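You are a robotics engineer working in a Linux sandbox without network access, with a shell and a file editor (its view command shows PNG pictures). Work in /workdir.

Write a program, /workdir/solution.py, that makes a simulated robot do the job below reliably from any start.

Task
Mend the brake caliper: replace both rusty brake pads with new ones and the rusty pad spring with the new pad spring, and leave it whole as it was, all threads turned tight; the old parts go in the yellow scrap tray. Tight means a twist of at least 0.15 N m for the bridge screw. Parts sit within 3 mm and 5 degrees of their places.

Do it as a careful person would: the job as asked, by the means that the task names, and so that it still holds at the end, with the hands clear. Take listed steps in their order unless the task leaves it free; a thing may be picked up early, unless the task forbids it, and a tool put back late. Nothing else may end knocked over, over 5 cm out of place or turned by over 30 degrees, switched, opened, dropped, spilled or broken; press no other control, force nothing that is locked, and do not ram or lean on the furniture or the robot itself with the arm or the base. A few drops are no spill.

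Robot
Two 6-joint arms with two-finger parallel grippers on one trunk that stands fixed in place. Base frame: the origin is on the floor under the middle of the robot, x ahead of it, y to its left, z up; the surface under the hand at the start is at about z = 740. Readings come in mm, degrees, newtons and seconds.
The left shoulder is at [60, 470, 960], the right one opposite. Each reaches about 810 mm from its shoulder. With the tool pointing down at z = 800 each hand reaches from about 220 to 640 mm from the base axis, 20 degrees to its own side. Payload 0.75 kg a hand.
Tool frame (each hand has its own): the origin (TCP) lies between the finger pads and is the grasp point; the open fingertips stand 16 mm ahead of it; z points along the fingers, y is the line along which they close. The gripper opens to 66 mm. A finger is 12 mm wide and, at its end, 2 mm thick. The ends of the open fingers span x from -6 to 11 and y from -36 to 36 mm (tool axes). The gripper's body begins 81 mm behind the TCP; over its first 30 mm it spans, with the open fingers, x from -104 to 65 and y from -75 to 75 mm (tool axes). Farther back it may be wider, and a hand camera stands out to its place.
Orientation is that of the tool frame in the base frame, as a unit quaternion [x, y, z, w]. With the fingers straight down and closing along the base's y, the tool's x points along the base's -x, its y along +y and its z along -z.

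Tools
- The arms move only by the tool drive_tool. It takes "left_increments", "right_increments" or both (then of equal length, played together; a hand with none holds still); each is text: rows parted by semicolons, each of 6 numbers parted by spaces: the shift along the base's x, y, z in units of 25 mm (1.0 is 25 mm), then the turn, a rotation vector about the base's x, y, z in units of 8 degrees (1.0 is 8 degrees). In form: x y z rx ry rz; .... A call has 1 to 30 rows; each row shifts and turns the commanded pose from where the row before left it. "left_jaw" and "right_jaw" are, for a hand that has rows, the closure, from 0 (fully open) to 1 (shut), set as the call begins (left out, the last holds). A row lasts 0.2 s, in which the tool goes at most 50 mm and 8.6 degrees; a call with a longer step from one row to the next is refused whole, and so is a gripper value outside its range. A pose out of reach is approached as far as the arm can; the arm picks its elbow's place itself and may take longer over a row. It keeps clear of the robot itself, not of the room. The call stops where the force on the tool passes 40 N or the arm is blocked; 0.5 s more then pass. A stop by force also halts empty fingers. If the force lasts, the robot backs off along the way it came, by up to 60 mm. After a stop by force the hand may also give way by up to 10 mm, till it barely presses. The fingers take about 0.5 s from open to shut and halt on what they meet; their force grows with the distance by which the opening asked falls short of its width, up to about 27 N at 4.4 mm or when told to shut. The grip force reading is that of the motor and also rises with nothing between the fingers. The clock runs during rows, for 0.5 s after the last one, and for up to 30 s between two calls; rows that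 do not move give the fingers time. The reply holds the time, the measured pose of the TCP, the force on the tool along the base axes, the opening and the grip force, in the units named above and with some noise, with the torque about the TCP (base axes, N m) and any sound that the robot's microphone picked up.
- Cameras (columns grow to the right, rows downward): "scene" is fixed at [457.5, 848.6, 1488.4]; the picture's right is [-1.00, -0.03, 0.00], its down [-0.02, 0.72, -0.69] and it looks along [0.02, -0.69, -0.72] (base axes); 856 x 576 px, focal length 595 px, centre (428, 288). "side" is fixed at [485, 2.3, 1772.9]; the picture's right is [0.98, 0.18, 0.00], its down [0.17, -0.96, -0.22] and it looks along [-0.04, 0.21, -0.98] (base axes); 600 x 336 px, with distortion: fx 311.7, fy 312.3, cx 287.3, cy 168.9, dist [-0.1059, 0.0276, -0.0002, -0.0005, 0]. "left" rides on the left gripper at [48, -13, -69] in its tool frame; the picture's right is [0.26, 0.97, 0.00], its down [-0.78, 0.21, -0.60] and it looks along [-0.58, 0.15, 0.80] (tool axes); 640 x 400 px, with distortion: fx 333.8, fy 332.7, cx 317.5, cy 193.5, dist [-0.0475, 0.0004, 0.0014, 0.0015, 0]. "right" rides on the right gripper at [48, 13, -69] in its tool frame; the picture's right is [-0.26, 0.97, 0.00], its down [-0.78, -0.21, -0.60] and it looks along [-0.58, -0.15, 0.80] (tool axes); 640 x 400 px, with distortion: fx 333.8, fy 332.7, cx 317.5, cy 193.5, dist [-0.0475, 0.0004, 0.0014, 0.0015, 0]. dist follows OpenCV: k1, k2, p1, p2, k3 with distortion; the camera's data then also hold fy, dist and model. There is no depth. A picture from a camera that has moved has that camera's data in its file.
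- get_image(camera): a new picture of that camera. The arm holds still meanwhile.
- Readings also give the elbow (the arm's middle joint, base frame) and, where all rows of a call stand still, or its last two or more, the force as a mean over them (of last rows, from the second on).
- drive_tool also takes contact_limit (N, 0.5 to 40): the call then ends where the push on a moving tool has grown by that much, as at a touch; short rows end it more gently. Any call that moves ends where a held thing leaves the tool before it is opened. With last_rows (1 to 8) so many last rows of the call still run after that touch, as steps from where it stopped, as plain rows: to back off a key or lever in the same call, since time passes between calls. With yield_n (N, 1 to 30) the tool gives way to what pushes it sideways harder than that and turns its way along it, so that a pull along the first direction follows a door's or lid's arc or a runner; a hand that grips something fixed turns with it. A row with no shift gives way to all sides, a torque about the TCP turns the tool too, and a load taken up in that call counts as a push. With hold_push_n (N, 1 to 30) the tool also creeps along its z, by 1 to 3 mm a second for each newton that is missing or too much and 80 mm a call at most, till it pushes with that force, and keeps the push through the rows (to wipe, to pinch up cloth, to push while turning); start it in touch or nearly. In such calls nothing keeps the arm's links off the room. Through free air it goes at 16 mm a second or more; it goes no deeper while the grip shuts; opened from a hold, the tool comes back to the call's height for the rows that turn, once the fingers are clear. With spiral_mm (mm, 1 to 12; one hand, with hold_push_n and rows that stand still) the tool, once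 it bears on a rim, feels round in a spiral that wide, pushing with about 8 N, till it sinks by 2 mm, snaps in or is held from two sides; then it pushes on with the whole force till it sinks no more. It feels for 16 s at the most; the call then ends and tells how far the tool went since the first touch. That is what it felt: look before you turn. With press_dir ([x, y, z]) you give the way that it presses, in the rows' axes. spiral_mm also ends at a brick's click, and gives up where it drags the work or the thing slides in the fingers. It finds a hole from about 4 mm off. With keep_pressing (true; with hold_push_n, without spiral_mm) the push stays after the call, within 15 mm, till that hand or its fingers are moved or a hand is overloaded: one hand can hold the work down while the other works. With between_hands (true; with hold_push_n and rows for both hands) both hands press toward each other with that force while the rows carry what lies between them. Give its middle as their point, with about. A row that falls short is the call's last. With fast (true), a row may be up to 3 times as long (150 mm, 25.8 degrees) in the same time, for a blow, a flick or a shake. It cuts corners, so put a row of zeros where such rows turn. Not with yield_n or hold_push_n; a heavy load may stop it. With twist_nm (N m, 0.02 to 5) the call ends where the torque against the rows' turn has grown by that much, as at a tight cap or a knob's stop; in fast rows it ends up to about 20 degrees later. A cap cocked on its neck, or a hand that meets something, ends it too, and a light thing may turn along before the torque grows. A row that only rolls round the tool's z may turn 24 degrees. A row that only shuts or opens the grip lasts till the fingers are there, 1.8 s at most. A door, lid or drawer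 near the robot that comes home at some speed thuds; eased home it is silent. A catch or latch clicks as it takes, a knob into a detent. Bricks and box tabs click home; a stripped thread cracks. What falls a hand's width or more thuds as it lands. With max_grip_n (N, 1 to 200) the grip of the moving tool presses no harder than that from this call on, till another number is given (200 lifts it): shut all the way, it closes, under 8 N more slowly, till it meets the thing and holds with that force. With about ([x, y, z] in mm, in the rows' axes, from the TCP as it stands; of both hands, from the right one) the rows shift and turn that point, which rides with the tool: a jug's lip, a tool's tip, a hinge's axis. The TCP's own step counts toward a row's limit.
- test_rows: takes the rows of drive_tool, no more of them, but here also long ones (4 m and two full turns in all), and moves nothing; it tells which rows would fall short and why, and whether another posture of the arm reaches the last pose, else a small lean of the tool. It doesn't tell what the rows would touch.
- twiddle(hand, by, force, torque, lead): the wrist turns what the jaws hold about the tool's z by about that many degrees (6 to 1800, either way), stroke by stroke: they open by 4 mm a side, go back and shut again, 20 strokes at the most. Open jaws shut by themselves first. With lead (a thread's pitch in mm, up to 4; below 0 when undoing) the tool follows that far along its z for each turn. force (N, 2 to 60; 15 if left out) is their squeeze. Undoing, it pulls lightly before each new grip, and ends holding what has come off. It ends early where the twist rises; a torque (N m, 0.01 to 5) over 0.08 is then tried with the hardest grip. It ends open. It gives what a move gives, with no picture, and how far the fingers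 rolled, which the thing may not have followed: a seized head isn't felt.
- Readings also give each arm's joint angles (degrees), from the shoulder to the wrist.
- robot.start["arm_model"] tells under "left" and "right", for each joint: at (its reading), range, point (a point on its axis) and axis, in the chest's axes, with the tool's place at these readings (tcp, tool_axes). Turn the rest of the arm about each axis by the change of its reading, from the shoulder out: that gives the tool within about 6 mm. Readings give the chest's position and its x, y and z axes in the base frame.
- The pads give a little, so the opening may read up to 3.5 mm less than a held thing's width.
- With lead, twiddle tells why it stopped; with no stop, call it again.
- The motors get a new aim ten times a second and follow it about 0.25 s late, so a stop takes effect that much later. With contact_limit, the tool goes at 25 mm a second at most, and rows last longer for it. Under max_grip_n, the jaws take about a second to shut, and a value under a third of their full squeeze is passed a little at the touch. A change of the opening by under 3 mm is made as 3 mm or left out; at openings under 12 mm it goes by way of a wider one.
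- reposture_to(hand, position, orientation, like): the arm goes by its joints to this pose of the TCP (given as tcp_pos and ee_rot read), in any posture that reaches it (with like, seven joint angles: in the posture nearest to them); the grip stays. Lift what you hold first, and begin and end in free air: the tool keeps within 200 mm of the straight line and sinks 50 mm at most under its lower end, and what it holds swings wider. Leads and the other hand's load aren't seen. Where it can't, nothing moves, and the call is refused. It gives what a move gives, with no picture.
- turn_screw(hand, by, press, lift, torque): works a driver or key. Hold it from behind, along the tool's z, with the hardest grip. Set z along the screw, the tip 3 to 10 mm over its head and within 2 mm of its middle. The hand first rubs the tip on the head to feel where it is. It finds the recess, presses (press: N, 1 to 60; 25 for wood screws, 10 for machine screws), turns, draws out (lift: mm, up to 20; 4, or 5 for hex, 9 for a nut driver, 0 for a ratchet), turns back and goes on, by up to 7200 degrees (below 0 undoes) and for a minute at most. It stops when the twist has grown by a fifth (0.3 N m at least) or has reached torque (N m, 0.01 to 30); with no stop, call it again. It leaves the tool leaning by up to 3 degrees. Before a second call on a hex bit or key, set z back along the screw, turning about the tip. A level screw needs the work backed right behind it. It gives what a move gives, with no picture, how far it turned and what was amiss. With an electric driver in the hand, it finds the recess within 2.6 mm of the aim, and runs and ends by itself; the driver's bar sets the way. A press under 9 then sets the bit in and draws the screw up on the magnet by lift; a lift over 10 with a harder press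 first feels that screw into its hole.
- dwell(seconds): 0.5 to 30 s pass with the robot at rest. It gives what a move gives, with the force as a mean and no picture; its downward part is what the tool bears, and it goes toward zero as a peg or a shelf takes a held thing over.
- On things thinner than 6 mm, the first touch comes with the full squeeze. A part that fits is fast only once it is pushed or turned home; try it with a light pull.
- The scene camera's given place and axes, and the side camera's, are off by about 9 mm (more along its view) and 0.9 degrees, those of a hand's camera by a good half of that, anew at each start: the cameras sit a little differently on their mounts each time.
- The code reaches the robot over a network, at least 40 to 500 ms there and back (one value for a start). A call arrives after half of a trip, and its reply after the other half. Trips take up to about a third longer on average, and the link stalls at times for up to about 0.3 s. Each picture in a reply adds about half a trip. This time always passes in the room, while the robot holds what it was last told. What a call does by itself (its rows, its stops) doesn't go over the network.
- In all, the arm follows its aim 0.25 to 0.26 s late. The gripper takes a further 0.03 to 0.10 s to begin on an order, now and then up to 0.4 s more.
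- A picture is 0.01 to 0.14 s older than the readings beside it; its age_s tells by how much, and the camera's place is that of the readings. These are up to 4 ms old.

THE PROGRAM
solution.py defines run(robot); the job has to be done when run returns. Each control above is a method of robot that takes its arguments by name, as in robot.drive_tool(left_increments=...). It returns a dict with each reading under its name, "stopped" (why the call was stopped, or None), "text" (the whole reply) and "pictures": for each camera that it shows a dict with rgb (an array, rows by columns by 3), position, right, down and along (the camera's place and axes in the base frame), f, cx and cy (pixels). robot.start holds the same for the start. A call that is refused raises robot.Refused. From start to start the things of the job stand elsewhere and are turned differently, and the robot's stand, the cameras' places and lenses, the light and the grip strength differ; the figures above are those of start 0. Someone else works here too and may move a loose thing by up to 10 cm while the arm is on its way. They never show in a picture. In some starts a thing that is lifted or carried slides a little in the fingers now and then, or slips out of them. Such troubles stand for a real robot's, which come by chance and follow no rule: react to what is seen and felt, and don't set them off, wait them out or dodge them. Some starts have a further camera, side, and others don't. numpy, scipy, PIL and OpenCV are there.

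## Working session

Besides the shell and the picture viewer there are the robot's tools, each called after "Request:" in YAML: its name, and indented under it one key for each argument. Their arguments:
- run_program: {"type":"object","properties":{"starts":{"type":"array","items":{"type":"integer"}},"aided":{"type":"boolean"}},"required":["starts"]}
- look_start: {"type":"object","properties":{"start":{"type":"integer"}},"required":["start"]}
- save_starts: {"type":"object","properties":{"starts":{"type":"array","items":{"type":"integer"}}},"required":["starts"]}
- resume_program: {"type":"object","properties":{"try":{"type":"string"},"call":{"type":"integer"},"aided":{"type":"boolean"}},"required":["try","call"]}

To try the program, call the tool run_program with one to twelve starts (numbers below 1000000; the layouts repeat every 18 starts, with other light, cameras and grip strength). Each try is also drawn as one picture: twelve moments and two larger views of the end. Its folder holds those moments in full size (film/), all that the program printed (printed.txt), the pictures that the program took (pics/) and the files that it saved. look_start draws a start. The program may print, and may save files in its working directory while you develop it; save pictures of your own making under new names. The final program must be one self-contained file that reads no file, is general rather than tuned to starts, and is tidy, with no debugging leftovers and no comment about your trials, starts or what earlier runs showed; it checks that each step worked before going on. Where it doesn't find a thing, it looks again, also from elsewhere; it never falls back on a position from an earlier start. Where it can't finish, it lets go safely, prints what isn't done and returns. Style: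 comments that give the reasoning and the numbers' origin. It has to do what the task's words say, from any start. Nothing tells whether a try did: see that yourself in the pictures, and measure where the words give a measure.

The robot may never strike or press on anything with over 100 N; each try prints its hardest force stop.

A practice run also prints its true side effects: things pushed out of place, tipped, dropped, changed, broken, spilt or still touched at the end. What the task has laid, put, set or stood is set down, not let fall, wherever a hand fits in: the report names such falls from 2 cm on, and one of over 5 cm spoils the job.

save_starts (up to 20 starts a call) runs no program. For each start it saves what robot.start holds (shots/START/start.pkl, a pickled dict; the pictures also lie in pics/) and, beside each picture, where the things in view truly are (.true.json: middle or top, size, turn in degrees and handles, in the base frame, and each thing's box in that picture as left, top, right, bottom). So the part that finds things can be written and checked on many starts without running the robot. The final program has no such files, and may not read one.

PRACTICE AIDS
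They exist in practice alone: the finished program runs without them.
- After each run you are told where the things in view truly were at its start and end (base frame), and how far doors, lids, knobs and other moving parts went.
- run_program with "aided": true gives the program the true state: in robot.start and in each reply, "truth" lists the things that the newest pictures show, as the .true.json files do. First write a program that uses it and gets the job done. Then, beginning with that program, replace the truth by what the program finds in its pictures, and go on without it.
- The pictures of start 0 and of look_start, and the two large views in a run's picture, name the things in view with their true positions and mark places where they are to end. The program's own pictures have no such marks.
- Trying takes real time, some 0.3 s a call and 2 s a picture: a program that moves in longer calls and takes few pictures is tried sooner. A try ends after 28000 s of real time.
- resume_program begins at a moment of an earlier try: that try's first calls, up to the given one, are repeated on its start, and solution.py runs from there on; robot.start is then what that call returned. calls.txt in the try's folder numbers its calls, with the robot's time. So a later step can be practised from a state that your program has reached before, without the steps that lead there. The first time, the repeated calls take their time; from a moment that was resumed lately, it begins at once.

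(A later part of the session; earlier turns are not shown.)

View /workdir/v/leaf.png

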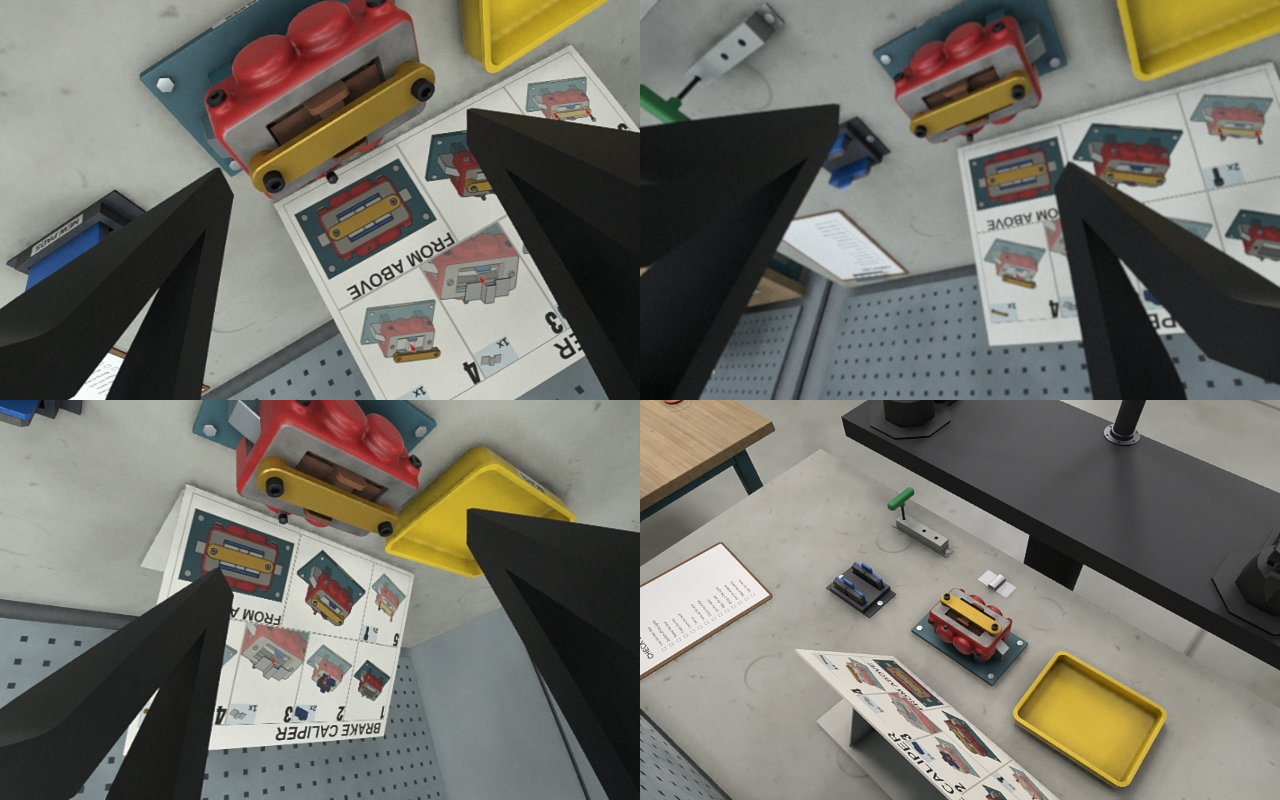

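Request:
run_program:
  starts: [184,185,186,187,188,189,190,191,192,193,194,195]

```text
start 184: the program ran to its end; ended at 3927 s after 1994 calls; force stops 0; side effects: none; picture: runs/068_start184/film.png
truly, at the start (base frame, mm): new brake pad middle [498.0, -210.0, 776.0], turned -90.0 degrees; new brake pad middle [552.0, -210.0, 776.0], turned -90.0 degrees; new pad spring middle [430.0, -100.0, 746.0], turned 155.0 degrees; pad bridge middle [475.0, 50.0, 844.0], turned -90.0 degrees; bridge screw middle [475.0, 106.0, 843.0], turned -90.0 degrees; bridge screw middle [475.0, -6.0, 843.0], turned -90.0 degrees; rusty brake pad middle [456.0, 50.0, 816.0], turned -90.0 degrees; rusty brake pad middle [493.0, 50.0, 816.0], turned 90.0 degrees; rusty pad spring middle [475.0, 50.0, 836.0], turned -90.0 degrees; scrap top [485.0, 330.0, 744.0], turned -88.0 degrees; green t-handle hex key middle [320.0, -264.0, 800.0], turned -180.0 degrees; yellow scrap tray middle [485.0, 330.0, 760.0], turned -88.0 degrees
truly, at the end (base frame, mm): new brake pad middle [494.0, 50.0, 816.0], turned 90.0 degrees; new brake pad middle [457.0, 50.0, 816.0], turned -90.0 degrees; new pad spring middle [476.0, 49.0, 836.0], turned -90.0 degrees; pad bridge middle [475.0, 50.0, 844.0], turned -90.0 degrees; bridge screw middle [475.0, 106.0, 843.0], turned -112.0 degrees; rusty brake pad middle [440.0, 291.0, 776.0], turned -88.0 degrees; rusty brake pad middle [469.0, 348.0, 776.0], turned -68.0 degrees; rusty pad spring middle [519.0, 366.0, 750.0], turned -88.0 degrees; scrap top [485.0, 330.0, 744.0], turned -88.0 degrees; green t-handle hex key middle [320.0, -264.0, 800.0], turned -180.0 degrees; yellow scrap tray middle [485.0, 330.0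, 760.0], turned -88.0 degrees
find the parts
undo the far screw
loosen the hinge screw
swing the bridge aside
scrap the rusty spring
scrap the first rusty pad
scrap the second rusty pad
fit the first new pad
fit the second new pad
fit the new spring
swing the bridge back
drop the far screw into its hole
tighten the far screw
  the far screw is at about 0.19 N m
tighten the hinge screw
  the hinge screw is at about 0.24 N m
The caliper is mended.

start 185: the program ran to its end; ended at 2493 s after 1242 calls; force stops 1, the hardest at 40 N; side effects: none; picture: runs/068_start185/film.png
truly, at the start (base frame, mm): new brake pad middle [498.0, -310.0, 776.0], turned -90.0 degrees; new brake pad middle [552.0, -310.0, 776.0], turned -90.0 degrees; new pad spring middle [435.0, -272.0, 746.0], turned 76.0 degrees; pad bridge middle [475.0, -50.0, 844.0], turned -90.0 degrees; bridge screw middle [475.0, 6.0, 843.0], turned -90.0 degrees; bridge screw middle [475.0, -106.0, 843.0], turned -90.0 degrees; rusty brake pad middle [456.0, -50.0, 816.0], turned -90.0 degrees; rusty brake pad middle [494.0, -50.0, 816.0], turned 90.0 degrees; rusty pad spring middle [475.0, -50.0, 836.0], turned -90.0 degrees; scrap top [485.0, 230.0, 744.0], turned -88.0 degrees; green t-handle hex key middle [320.0, -364.0, 800.0], turned -180.0 degrees; yellow scrap tray middle [485.0, 230.0, 760.0], turned -88.0 degrees
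truly, at the end (base frame, mm): new brake pad middle [494.0, -49.0, 816.0], turned 90.0 degrees; new brake pad middle [457.0, -49.0, 816.0], turned -90.0 degrees; new pad spring middle [477.0, -48.0, 836.0], turned 90.0 degrees; pad bridge middle [475.0, -50.0, 844.0], turned -90.0 degrees; bridge screw middle [475.0, 6.0, 843.0], turned -80.0 degrees; bridge screw middle [475.0, -106.0, 843.0], turned -113.0 degrees; rusty brake pad middle [502.0, 266.0, 776.0], turned 72.0 degrees; rusty brake pad middle [537.0, 231.0, 776.0], turned 92.0 degrees; rusty pad spring middle [452.0, 263.0, 750.0], turned 72.0 degrees; scrap top [485.0, 230.0, 744.0], turned -88.0 degrees; green t-handle hex key middle [320.0, -364.0, 800.0], turned -180.0 degrees; yellow scrap tray middle [485.0, 230.0, 760.0], turned -88.0 degrees
find the parts
undo the far screw
loosen the hinge screw
swing the bridge aside
scrap the rusty spring
  the rusty spring is not where it was; trying again
scrap the first rusty pad
scrap the second rusty pad
fit the first new pad
fit the second new pad
fit the new spring
swing the bridge back
drop the far screw into its hole
tighten the far screw
  the far screw is at about 0.26 N m
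tighten the hinge screw
  the hinge screw is at about 0.29 N m
The caliper is mended.

start 186: the program ran to its end; ended at 2607 s after 1396 calls; force stops 0; side effects: none; picture: runs/068_start186/film.png
truly, at the start (base frame, mm): new brake pad middle [498.0, -210.0, 776.0], turned -90.0 degrees; new brake pad middle [552.0, -210.0, 776.0], turned -90.0 degrees; new pad spring middle [417.0, -237.0, 746.0], turned 118.0 degrees; pad bridge middle [475.0, 50.0, 844.0], turned -90.0 degrees; bridge screw middle [475.0, 106.0, 843.0], turned -90.0 degrees; bridge screw middle [475.0, -6.0, 843.0], turned -90.0 degrees; rusty brake pad middle [456.0, 50.0, 816.0], turned -90.0 degrees; rusty brake pad middle [494.0, 50.0, 816.0], turned 90.0 degrees; rusty pad spring middle [475.0, 50.0, 836.0], turned -90.0 degrees; scrap top [485.0, 330.0, 744.0], turned -88.0 degrees; green t-handle hex key middle [320.0, -264.0, 800.0], turned -180.0 degrees; yellow scrap tray middle [485.0, 330.0, 760.0], turned -88.0 degrees; caliper leaflet middle [699.0, 202.0, 873.0], turned -87.0 degrees
truly, at the end (base frame, mm): new brake pad middle [493.0, 49.0, 816.0], turned 90.0 degrees; new brake pad middle [457.0, 49.0, 816.0], turned -90.0 degrees; new pad spring middle [475.0, 49.0, 836.0], turned -90.0 degrees; pad bridge middle [475.0, 50.0, 844.0], turned -90.0 degrees; bridge screw middle [475.0, 106.0, 843.0], turned -113.0 degrees; bridge screw middle [475.0, -6.0, 843.0], turned -161.0 degrees; rusty brake pad middle [535.0, 295.0, 776.0], turned -87.0 degrees; rusty brake pad middle [517.0, 384.0, 776.0], turned -48.0 degrees; rusty pad spring middle [455.0, 310.0, 750.0], turned -108.0 degrees; scrap top [486.0, 330.0, 744.0], turned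 -88.0 degrees; green t-handle hex key middle [320.0, -264.0, 800.0], turned -180.0 degrees; yellow scrap tray middle [486.0, 330.0, 760.0], turned -88.0 degrees
find the parts
undo the far screw
loosen the hinge screw
swing the bridge aside
scrap the rusty spring
scrap the first rusty pad
scrap the second rusty pad
fit the first new pad
  the left arm cannot reach [452.  46. 916.]; trying again
  the new pad slipped out of the fingers; trying again
fit the second new pad
fit the new spring
swing the bridge back
drop the far screw into its hole
tighten the far screw
  the far screw is at about 0.25 N m
tighten the hinge screw
  the hinge screw is at about 0.26 N m
The caliper is mended.

start 187: the program ran to its end; ended at 2727 s after 1371 calls; force stops 0; side effects: none; picture: runs/068_start187/film.png
truly, at the start (base frame, mm): new brake pad middle [498.0, -210.0, 776.0], turned -90.0 degrees; new brake pad middle [552.0, -210.0, 776.0], turned -90.0 degrees; new pad spring middle [375.0, 91.0, 746.0], turned 59.0 degrees; pad bridge middle [475.0, 50.0, 844.0], turned -90.0 degrees; bridge screw middle [475.0, 106.0, 843.0], turned -90.0 degrees; bridge screw middle [475.0, -6.0, 843.0], turned -90.0 degrees; rusty brake pad middle [456.0, 50.0, 816.0], turned -90.0 degrees; rusty brake pad middle [494.0, 50.0, 816.0], turned 90.0 degrees; rusty pad spring middle [475.0, 50.0, 836.0], turned -90.0 degrees; scrap top [485.0, 330.0, 744.0], turned -88.0 degrees; green t-handle hex key middle [320.0, -264.0, 800.0], turned -180.0 degrees; yellow scrap tray middle [485.0, 330.0, 760.0], turned -88.0 degrees; caliper leaflet middle [729.0, -30.0, 873.0], turned -96.0 degrees
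truly, at the end (base frame, mm): new brake pad middle [494.0, 49.0, 816.0], turned 90.0 degrees; new brake pad middle [457.0, 49.0, 816.0], turned -90.0 degrees; new pad spring middle [476.0, 49.0, 836.0], turned 90.0 degrees; pad bridge middle [475.0, 50.0, 844.0], turned -90.0 degrees; bridge screw middle [475.0, 106.0, 843.0], turned -108.0 degrees; bridge screw middle [475.0, -6.0, 843.0], turned -41.0 degrees; rusty brake pad middle [440.0, 291.0, 776.0], turned -87.0 degrees; rusty brake pad middle [471.0, 328.0, 776.0], turned -68.0 degrees; rusty pad spring middle [520.0, 367.0, 750.0], turned -88.0 degrees; scrap top [486.0, 330.0, 744.0], turned -88.0 degrees; green t-handle hex key middle [320.0, -264.0, 800.0], turned -180.0 degrees; yellow scrap tray middle [486.0, 330.0, 760.0], turned -88.0 degrees
find the parts
undo the far screw
loosen the hinge screw
swing the bridge aside
  the bridge slipped out of the fingers; trying again
scrap the rusty spring
scrap the first rusty pad
scrap the second rusty pad
fit the first new pad
fit the second new pad
fit the new spring
swing the bridge back
drop the far screw into its hole
tighten the far screw
  the far screw is at about 0.32 N m
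tighten the hinge screw
  the hinge screw is at about 0.31 N m
The caliper is mended.

start 188: the program ran to its end; ended at 2496 s after 1355 calls; force stops 0; side effects: none; picture: runs/068_start188/film.png
truly, at the start (base frame, mm): new brake pad middle [498.0, -210.0, 776.0], turned -90.0 degrees; new brake pad middle [552.0, -210.0, 776.0], turned -90.0 degrees; new pad spring middle [415.0, -166.0, 746.0], turned 22.0 degrees; pad bridge middle [475.0, 50.0, 844.0], turned -90.0 degrees; bridge screw middle [475.0, 106.0, 843.0], turned -90.0 degrees; bridge screw middle [475.0, -6.0, 843.0], turned -90.0 degrees; rusty brake pad middle [456.0, 50.0, 816.0], turned -90.0 degrees; rusty brake pad middle [494.0, 50.0, 816.0], turned 90.0 degrees; rusty pad spring middle [475.0, 50.0, 836.0], turned -90.0 degrees; scrap top [485.0, 330.0, 744.0], turned -88.0 degrees; green t-handle hex key middle [320.0, -264.0, 800.0], turned -180.0 degrees; yellow scrap tray middle [485.0, 330.0, 760.0], turned -88.0 degrees; caliper leaflet middle [743.0, 10.0, 873.0], turned -93.0 degrees
truly, at the end (base frame, mm): new brake pad middle [494.0, 49.0, 816.0], turned 90.0 degrees; new brake pad middle [457.0, 50.0, 816.0], turned -90.0 degrees; new pad spring middle [475.0, 52.0, 836.0], turned 90.0 degrees; pad bridge middle [475.0, 50.0, 844.0], turned -90.0 degrees; bridge screw middle [475.0, 106.0, 843.0], turned -111.0 degrees; bridge screw middle [475.0, -6.0, 843.0], turned 42.0 degrees; rusty brake pad middle [535.0, 297.0, 776.0], turned -88.0 degrees; rusty brake pad middle [475.0, 274.0, 776.0], turned 172.0 degrees; rusty pad spring middle [455.0, 345.0, 750.0], turned -108.0 degrees; scrap top [485.0, 330.0, 744.0], turned -88.0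 degrees; green t-handle hex key middle [320.0, -264.0, 800.0], turned -180.0 degrees; yellow scrap tray middle [485.0, 330.0, 760.0], turned -88.0 degrees
find the parts
undo the far screw
loosen the hinge screw
swing the bridge aside
scrap the rusty spring
scrap the first rusty pad
scrap the second rusty pad
fit the first new pad
fit the second new pad
fit the new spring
swing the bridge back
drop the far screw into its hole
tighten the far screw
  the far screw is at about 0.25 N m
tighten the hinge screw
  the hinge screw is at about 0.35 N m
The caliper is mended.

start 189: the program ran to its end; ended at 4130 s after 1751 calls; force stops 0; side effects: none; picture: runs/068_start189/film.png
truly, at the start (base frame, mm): new brake pad middle [548.0, -360.0, 776.0], turned -90.0 degrees; new brake pad middle [602.0, -360.0, 776.0], turned -90.0 degrees; new pad spring middle [412.0, -190.0, 746.0], turned 88.0 degrees; pad bridge middle [525.0, -100.0, 844.0], turned -90.0 degrees; bridge screw middle [525.0, -44.0, 843.0], turned -90.0 degrees; bridge screw middle [525.0, -156.0, 843.0], turned -90.0 degrees; rusty brake pad middle [507.0, -100.0, 816.0], turned -90.0 degrees; rusty brake pad middle [544.0, -100.0, 816.0], turned 90.0 degrees; rusty pad spring middle [525.0, -100.0, 836.0], turned -90.0 degrees; scrap top [535.0, 180.0, 744.0], turned -88.0 degrees; green t-handle hex key middle [370.0, -414.0, 800.0], turned -180.0 degrees; yellow scrap tray middle [535.0, 180.0, 760.0], turned -88.0 degrees; caliper leaflet middle [816.0, -150.0, 873.0], turned -87.0 degrees
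truly, at the end (base frame, mm): new brake pad middle [544.0, -99.0, 816.0], turned 90.0 degrees; new brake pad middle [507.0, -99.0, 816.0], turned -90.0 degrees; new pad spring middle [525.0, -99.0, 836.0], turned 90.0 degrees; pad bridge middle [525.0, -100.0, 844.0], turned -90.0 degrees; bridge screw middle [525.0, -44.0, 843.0], turned 89.0 degrees; bridge screw middle [525.0, -156.0, 843.0], turned -108.0 degrees; rusty brake pad middle [566.0, 217.0, 776.0], turned -88.0 degrees; rusty brake pad middle [504.0, 124.0, 776.0], turned 132.0 degrees; rusty pad spring middle [505.0, 212.0, 750.0], turned 72.0 degrees; scrap top [535.0, 180.0, 744.0], turned -88.0 degrees; green t-handle hex key middle [370.0, -414.0, 800.0], turned -180.0 degrees
find the parts
undo the far screw
loosen the hinge screw
swing the bridge aside
scrap the rusty spring
scrap the first rusty pad
scrap the second rusty pad
fit the first new pad
fit the second new pad
fit the new spring
swing the bridge back
drop the far screw into its hole
tighten the far screw
  the far screw is at about 0.24 N m
tighten the hinge screw
  the hinge screw is at about 0.25 N m
The caliper is mended.

start 190: the program ran to its end; ended at 3438 s after 1557 calls; force stops 0; side effects: none; picture: runs/068_start190/film.png
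truly, at the start (base frame, mm): new brake pad middle [498.0, -210.0, 776.0], turned -90.0 degrees; new brake pad middle [552.0, -210.0, 776.0], turned -90.0 degrees; new pad spring middle [374.0, -112.0, 746.0], turned -60.0 degrees; pad bridge middle [475.0, 50.0, 844.0], turned -90.0 degrees; bridge screw middle [475.0, 106.0, 843.0], turned -90.0 degrees; bridge screw middle [475.0, -6.0, 843.0], turned -90.0 degrees; rusty brake pad middle [456.0, 50.0, 816.0], turned -90.0 degrees; rusty brake pad middle [494.0, 50.0, 816.0], turned 90.0 degrees; rusty pad spring middle [475.0, 50.0, 836.0], turned -90.0 degrees; scrap top [485.0, 330.0, 744.0], turned -88.0 degrees; green t-handle hex key middle [320.0, -264.0, 800.0], turned -180.0 degrees; yellow scrap tray middle [485.0, 330.0, 760.0], turned -88.0 degrees; caliper leaflet middle [755.0, 187.0, 873.0], turned -110.0 degrees
truly, at the end (base frame, mm): new brake pad middle [456.0, 49.0, 816.0], turned -90.0 degrees; new brake pad middle [494.0, 49.0, 816.0], turned 90.0 degrees; new pad spring middle [475.0, 50.0, 836.0], turned -90.0 degrees; pad bridge middle [475.0, 50.0, 844.0], turned -90.0 degrees; bridge screw middle [475.0, 106.0, 843.0], turned -113.0 degrees; bridge screw middle [475.0, -6.0, 843.0], turned 18.0 degrees; rusty brake pad middle [534.0, 297.0, 776.0], turned -87.0 degrees; rusty brake pad middle [512.0, 382.0, 776.0], turned -48.0 degrees; rusty pad spring middle [455.0, 330.0, 750.0], turned -108.0 degrees; scrap top [485.0, 330.0, 744.0], turned -88.0 degrees; green t-handle hex key middle [320.0, -264.0, 800.0], turned -180.0 degrees; yellow scrap tray middle [485.0, 330.0, 760.0], turned -88.0 degrees
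find the parts
undo the far screw
loosen the hinge screw
swing the bridge aside
scrap the rusty spring
scrap the first rusty pad
scrap the second rusty pad
fit the first new pad
fit the second new pad
fit the new spring
  the new spring slipped out of the fingers; trying again
swing the bridge back
drop the far screw into its hole
tighten the far screw
  the far screw is at about 0.25 N m
tighten the hinge screw
  the hinge screw is at about 0.27 N m
The caliper is mended.

start 191: the program ran to its end; ended at 2587 s after 1182 calls; force stops 0; side effects: none; picture: runs/068_start191/film.png
truly, at the start (base frame, mm): new brake pad middle [498.0, -310.0, 776.0], turned -90.0 degrees; new brake pad middle [552.0, -310.0, 776.0], turned -90.0 degrees; new pad spring middle [348.0, -5.0, 746.0], turned 63.0 degrees; pad bridge middle [475.0, -50.0, 844.0], turned -90.0 degrees; bridge screw middle [475.0, 6.0, 843.0], turned -90.0 degrees; bridge screw middle [475.0, -106.0, 843.0], turned -90.0 degrees; rusty brake pad middle [456.0, -50.0, 816.0], turned -90.0 degrees; rusty brake pad middle [494.0, -50.0, 816.0], turned 90.0 degrees; rusty pad spring middle [475.0, -50.0, 836.0], turned -90.0 degrees; scrap top [485.0, 230.0, 744.0], turned -88.0 degrees; yellow scrap tray middle [485.0, 230.0, 760.0], turned -88.0 degrees; green t-handle hex key middle [320.0, -364.0, 800.0], turned -180.0 degrees
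truly, at the end (base frame, mm): new brake pad middle [493.0, -49.0, 816.0], turned 90.0 degrees; new brake pad middle [457.0, -49.0, 816.0], turned -90.0 degrees; new pad spring middle [476.0, -51.0, 836.0], turned 90.0 degrees; pad bridge middle [475.0, -50.0, 844.0], turned -90.0 degrees; bridge screw middle [475.0, 6.0, 843.0], turned -76.0 degrees; bridge screw middle [475.0, -106.0, 843.0], turned -111.0 degrees; rusty brake pad middle [502.0, 250.0, 776.0], turned 71.0 degrees; rusty brake pad middle [536.0, 215.0, 776.0], turned 92.0 degrees; rusty pad spring middle [452.0, 265.0, 750.0], turned 72.0 degrees; scrap top [485.0, 230.0, 744.0], turned -88.0 degrees; green t-handle hex key middle [320.0, -364.0, 800.0], turned -180.0 degrees; yellow scrap tray middle [485.0, 230.0, 760.0], turned -88.0 degrees
find the parts
undo the far screw
loosen the hinge screw
swing the bridge aside
scrap the rusty spring
scrap the first rusty pad
scrap the second rusty pad
fit the first new pad
fit the second new pad
fit the new spring
swing the bridge back
drop the far screw into its hole
tighten the far screw
  the far screw is at about 0.26 N m
tighten the hinge screw
  the hinge screw is at about 0.29 N m
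The caliper is mended.

start 192: the program ran to its end; ended at 3677 s after 1821 calls; force stops 1, the hardest at 40 N; side effects: none; picture: runs/068_start192/film.png
truly, at the start (base frame, mm): new brake pad middle [498.0, -310.0, 776.0], turned -90.0 degrees; new brake pad middle [552.0, -310.0, 776.0], turned -90.0 degrees; new pad spring middle [389.0, -192.0, 746.0], turned 111.0 degrees; pad bridge middle [475.0, -50.0, 844.0], turned -90.0 degrees; bridge screw middle [475.0, 6.0, 843.0], turned -90.0 degrees; bridge screw middle [475.0, -106.0, 843.0], turned -90.0 degrees; rusty brake pad middle [456.0, -50.0, 816.0], turned -90.0 degrees; rusty brake pad middle [494.0, -50.0, 816.0], turned 90.0 degrees; rusty pad spring middle [475.0, -50.0, 836.0], turned -90.0 degrees; scrap top [485.0, 230.0, 744.0], turned -88.0 degrees; green t-handle hex key middle [320.0, -364.0, 800.0], turned -180.0 degrees; yellow scrap tray middle [485.0, 230.0, 760.0], turned -88.0 degrees
truly, at the end (base frame, mm): new brake pad middle [494.0, -49.0, 816.0], turned 90.0 degrees; new brake pad middle [456.0, -49.0, 816.0], turned -90.0 degrees; new pad spring middle [475.0, -51.0, 836.0], turned 91.0 degrees; pad bridge middle [475.0, -51.0, 844.0], turned -90.0 degrees; bridge screw middle [475.0, 6.0, 843.0], turned -158.0 degrees; bridge screw middle [475.0, -106.0, 843.0], turned -112.0 degrees; rusty brake pad middle [500.0, 268.0, 776.0], turned 71.0 degrees; rusty brake pad middle [535.0, 229.0, 776.0], turned 92.0 degrees; rusty pad spring middle [453.0, 263.0, 750.0], turned 72.0 degrees; scrap top [485.0, 230.0, 744.0], turned -88.0 degrees; green t-handle hex key middle [320.0, -364.0, 800.0], turned -180.0 degrees; yellow scrap tray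 middle [485.0, 230.0, 760.0], turned -88.0 degrees
find the parts
undo the far screw
loosen the hinge screw
swing the bridge aside
scrap the rusty spring
scrap the first rusty pad
scrap the second rusty pad
fit the first new pad
fit the second new pad
fit the new spring
swing the bridge back
drop the far screw into its hole
tighten the far screw
  the far screw is at about 0.23 N m
tighten the hinge screw
  the hinge screw is at about 0.26 N m
The caliper is mended.

start 193: the program ran to its end; ended at 2366 s after 1251 calls; force stops 0; side effects: none; picture: runs/068_start193/film.png
truly, at the start (base frame, mm): new brake pad middle [498.0, -310.0, 776.0], turned -90.0 degrees; new brake pad middle [552.0, -310.0, 776.0], turned -90.0 degrees; new pad spring middle [368.0, -47.0, 746.0], turned -74.0 degrees; pad bridge middle [475.0, -50.0, 844.0], turned -90.0 degrees; bridge screw middle [475.0, 6.0, 843.0], turned -90.0 degrees; bridge screw middle [475.0, -106.0, 843.0], turned -90.0 degrees; rusty brake pad middle [457.0, -50.0, 816.0], turned -90.0 degrees; rusty brake pad middle [494.0, -50.0, 816.0], turned 90.0 degrees; rusty pad spring middle [475.0, -50.0, 836.0], turned -90.0 degrees; scrap top [485.0, 230.0, 744.0], turned -88.0 degrees; green t-handle hex key middle [320.0, -364.0, 800.0], turned -180.0 degrees; yellow scrap tray middle [485.0, 230.0, 760.0], turned -88.0 degrees
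truly, at the end (base frame, mm): new brake pad middle [494.0, -49.0, 816.0], turned 90.0 degrees; new brake pad middle [456.0, -50.0, 816.0], turned -90.0 degrees; new pad spring middle [474.0, -49.0, 836.0], turned -90.0 degrees; pad bridge middle [475.0, -50.0, 844.0], turned -90.0 degrees; bridge screw middle [475.0, 6.0, 843.0], turned -35.0 degrees; bridge screw middle [475.0, -106.0, 843.0], turned -113.0 degrees; rusty brake pad middle [501.0, 251.0, 776.0], turned 72.0 degrees; rusty brake pad middle [537.0, 213.0, 776.0], turned 92.0 degrees; rusty pad spring middle [456.0, 262.0, 750.0], turned 72.0 degrees; scrap top [485.0, 230.0, 744.0], turned -88.0 degrees; green t-handle hex key middle [320.0, -364.0, 800.0], turned -180.0 degrees; yellow scrap tray middle [485.0, 230.0, 760.0], turned -88.0 degrees
find the parts
undo the far screw
loosen the hinge screw
swing the bridge aside
scrap the rusty spring
scrap the first rusty pad
scrap the second rusty pad
fit the first new pad
fit the second new pad
fit the new spring
swing the bridge back
drop the far screw into its hole
tighten the far screw
  the far screw is at about 0.26 N m
tighten the hinge screw
  the hinge screw is at about 0.31 N m
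The caliper is mended.

start 194: the program ran to its end; ended at 2647 s after 1351 calls; force stops 0; side effects: none; picture: runs/068_start194/film.png
truly, at the start (base frame, mm): new brake pad middle [548.0, -360.0, 776.0], turned -90.0 degrees; new brake pad middle [602.0, -360.0, 776.0], turned -90.0 degrees; new pad spring middle [347.0, -152.0, 746.0], turned -110.0 degrees; pad bridge middle [525.0, -100.0, 844.0], turned -90.0 degrees; bridge screw middle [525.0, -44.0, 843.0], turned -90.0 degrees; bridge screw middle [525.0, -156.0, 843.0], turned -90.0 degrees; rusty brake pad middle [506.0, -100.0, 816.0], turned -90.0 degrees; rusty brake pad middle [544.0, -100.0, 816.0], turned 90.0 degrees; rusty pad spring middle [525.0, -100.0, 836.0], turned -90.0 degrees; scrap top [535.0, 180.0, 744.0], turned -88.0 degrees; green t-handle hex key middle [370.0, -414.0, 800.0], turned -180.0 degrees; yellow scrap tray middle [535.0, 180.0, 760.0], turned -88.0 degrees
truly, at the end (base frame, mm): new brake pad middle [543.0, -99.0, 816.0], turned 90.0 degrees; new brake pad middle [506.0, -99.0, 816.0], turned -90.0 degrees; new pad spring middle [525.0, -99.0, 836.0], turned -90.0 degrees; pad bridge middle [525.0, -100.0, 844.0], turned -90.0 degrees; bridge screw middle [525.0, -44.0, 843.0], turned -149.0 degrees; bridge screw middle [525.0, -156.0, 843.0], turned -114.0 degrees; rusty brake pad middle [552.0, 215.0, 776.0], turned -108.0 degrees; rusty brake pad middle [507.0, 123.0, 776.0], turned 132.0 degrees; rusty pad spring middle [504.0, 213.0, 750.0], turned 72.0 degrees; scrap top [535.0, 180.0, 744.0], turned -88.0 degrees; green t-handle hex key middle [370.0, -414.0, 800.0], turned -180.0 degrees
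find the parts
undo the far screw
loosen the hinge screw
swing the bridge aside
scrap the rusty spring
scrap the first rusty pad
scrap the second rusty pad
fit the first new pad
fit the second new pad
fit the new spring
swing the bridge back
drop the far screw into its hole
tighten the far screw
  the far screw is at about 0.30 N m
tighten the hinge screw
  the hinge screw is at about 0.30 N m
The caliper is mended.

start 195: the program ran to its end; ended at 2831 s after 1405 calls; force stops 0; side effects: none; picture: runs/068_start195/film.png
truly, at the start (base frame, mm): new brake pad middle [548.0, -160.0, 776.0], turned -90.0 degrees; new brake pad middle [602.0, -160.0, 776.0], turned -90.0 degrees; new pad spring middle [456.0, -286.0, 746.0], turned 57.0 degrees; pad bridge middle [525.0, 100.0, 844.0], turned -90.0 degrees; bridge screw middle [525.0, 156.0, 843.0], turned -90.0 degrees; bridge screw middle [525.0, 44.0, 843.0], turned -90.0 degrees; rusty brake pad middle [506.0, 100.0, 816.0], turned -90.0 degrees; rusty brake pad middle [544.0, 100.0, 816.0], turned 90.0 degrees; rusty pad spring middle [525.0, 100.0, 836.0], turned -90.0 degrees; scrap top [535.0, 380.0, 744.0], turned -88.0 degrees; green t-handle hex key middle [370.0, -214.0, 800.0], turned -180.0 degrees; yellow scrap tray middle [535.0, 380.0, 760.0], turned -88.0 degrees
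truly, at the end (base frame, mm): new brake pad middle [507.0, 99.0, 816.0], turned -90.0 degrees; new brake pad middle [544.0, 99.0, 816.0], turned 90.0 degrees; new pad spring middle [526.0, 98.0, 836.0], turned -90.0 degrees; pad bridge middle [525.0, 100.0, 844.0], turned -90.0 degrees; bridge screw middle [525.0, 156.0, 843.0], turned -113.0 degrees; rusty brake pad middle [489.0, 342.0, 776.0], turned 92.0 degrees; rusty brake pad middle [518.0, 396.0, 776.0], turned -67.0 degrees; rusty pad spring middle [568.0, 414.0, 750.0], turned -88.0 degrees; scrap top [535.0, 380.0, 744.0], turned -88.0 degrees; green t-handle hex key middle [370.0, -214.0, 800.0], turned -180.0 degrees; yellow scrap tray middle [535.0, 380.0, 760.0], turned -88.0 degrees
find the parts
undo the far screw
loosen the hinge screw
swing the bridge aside
scrap the rusty spring
scrap the first rusty pad
scrap the second rusty pad
fit the first new pad
fit the second new pad
fit the new spring
swing the bridge back
drop the far screw into its hole
tighten the far screw
  the far screw is at about 0.26 N m
tighten the hinge screw
  the hinge screw is at about 0.27 N m
The caliper is mended.
```

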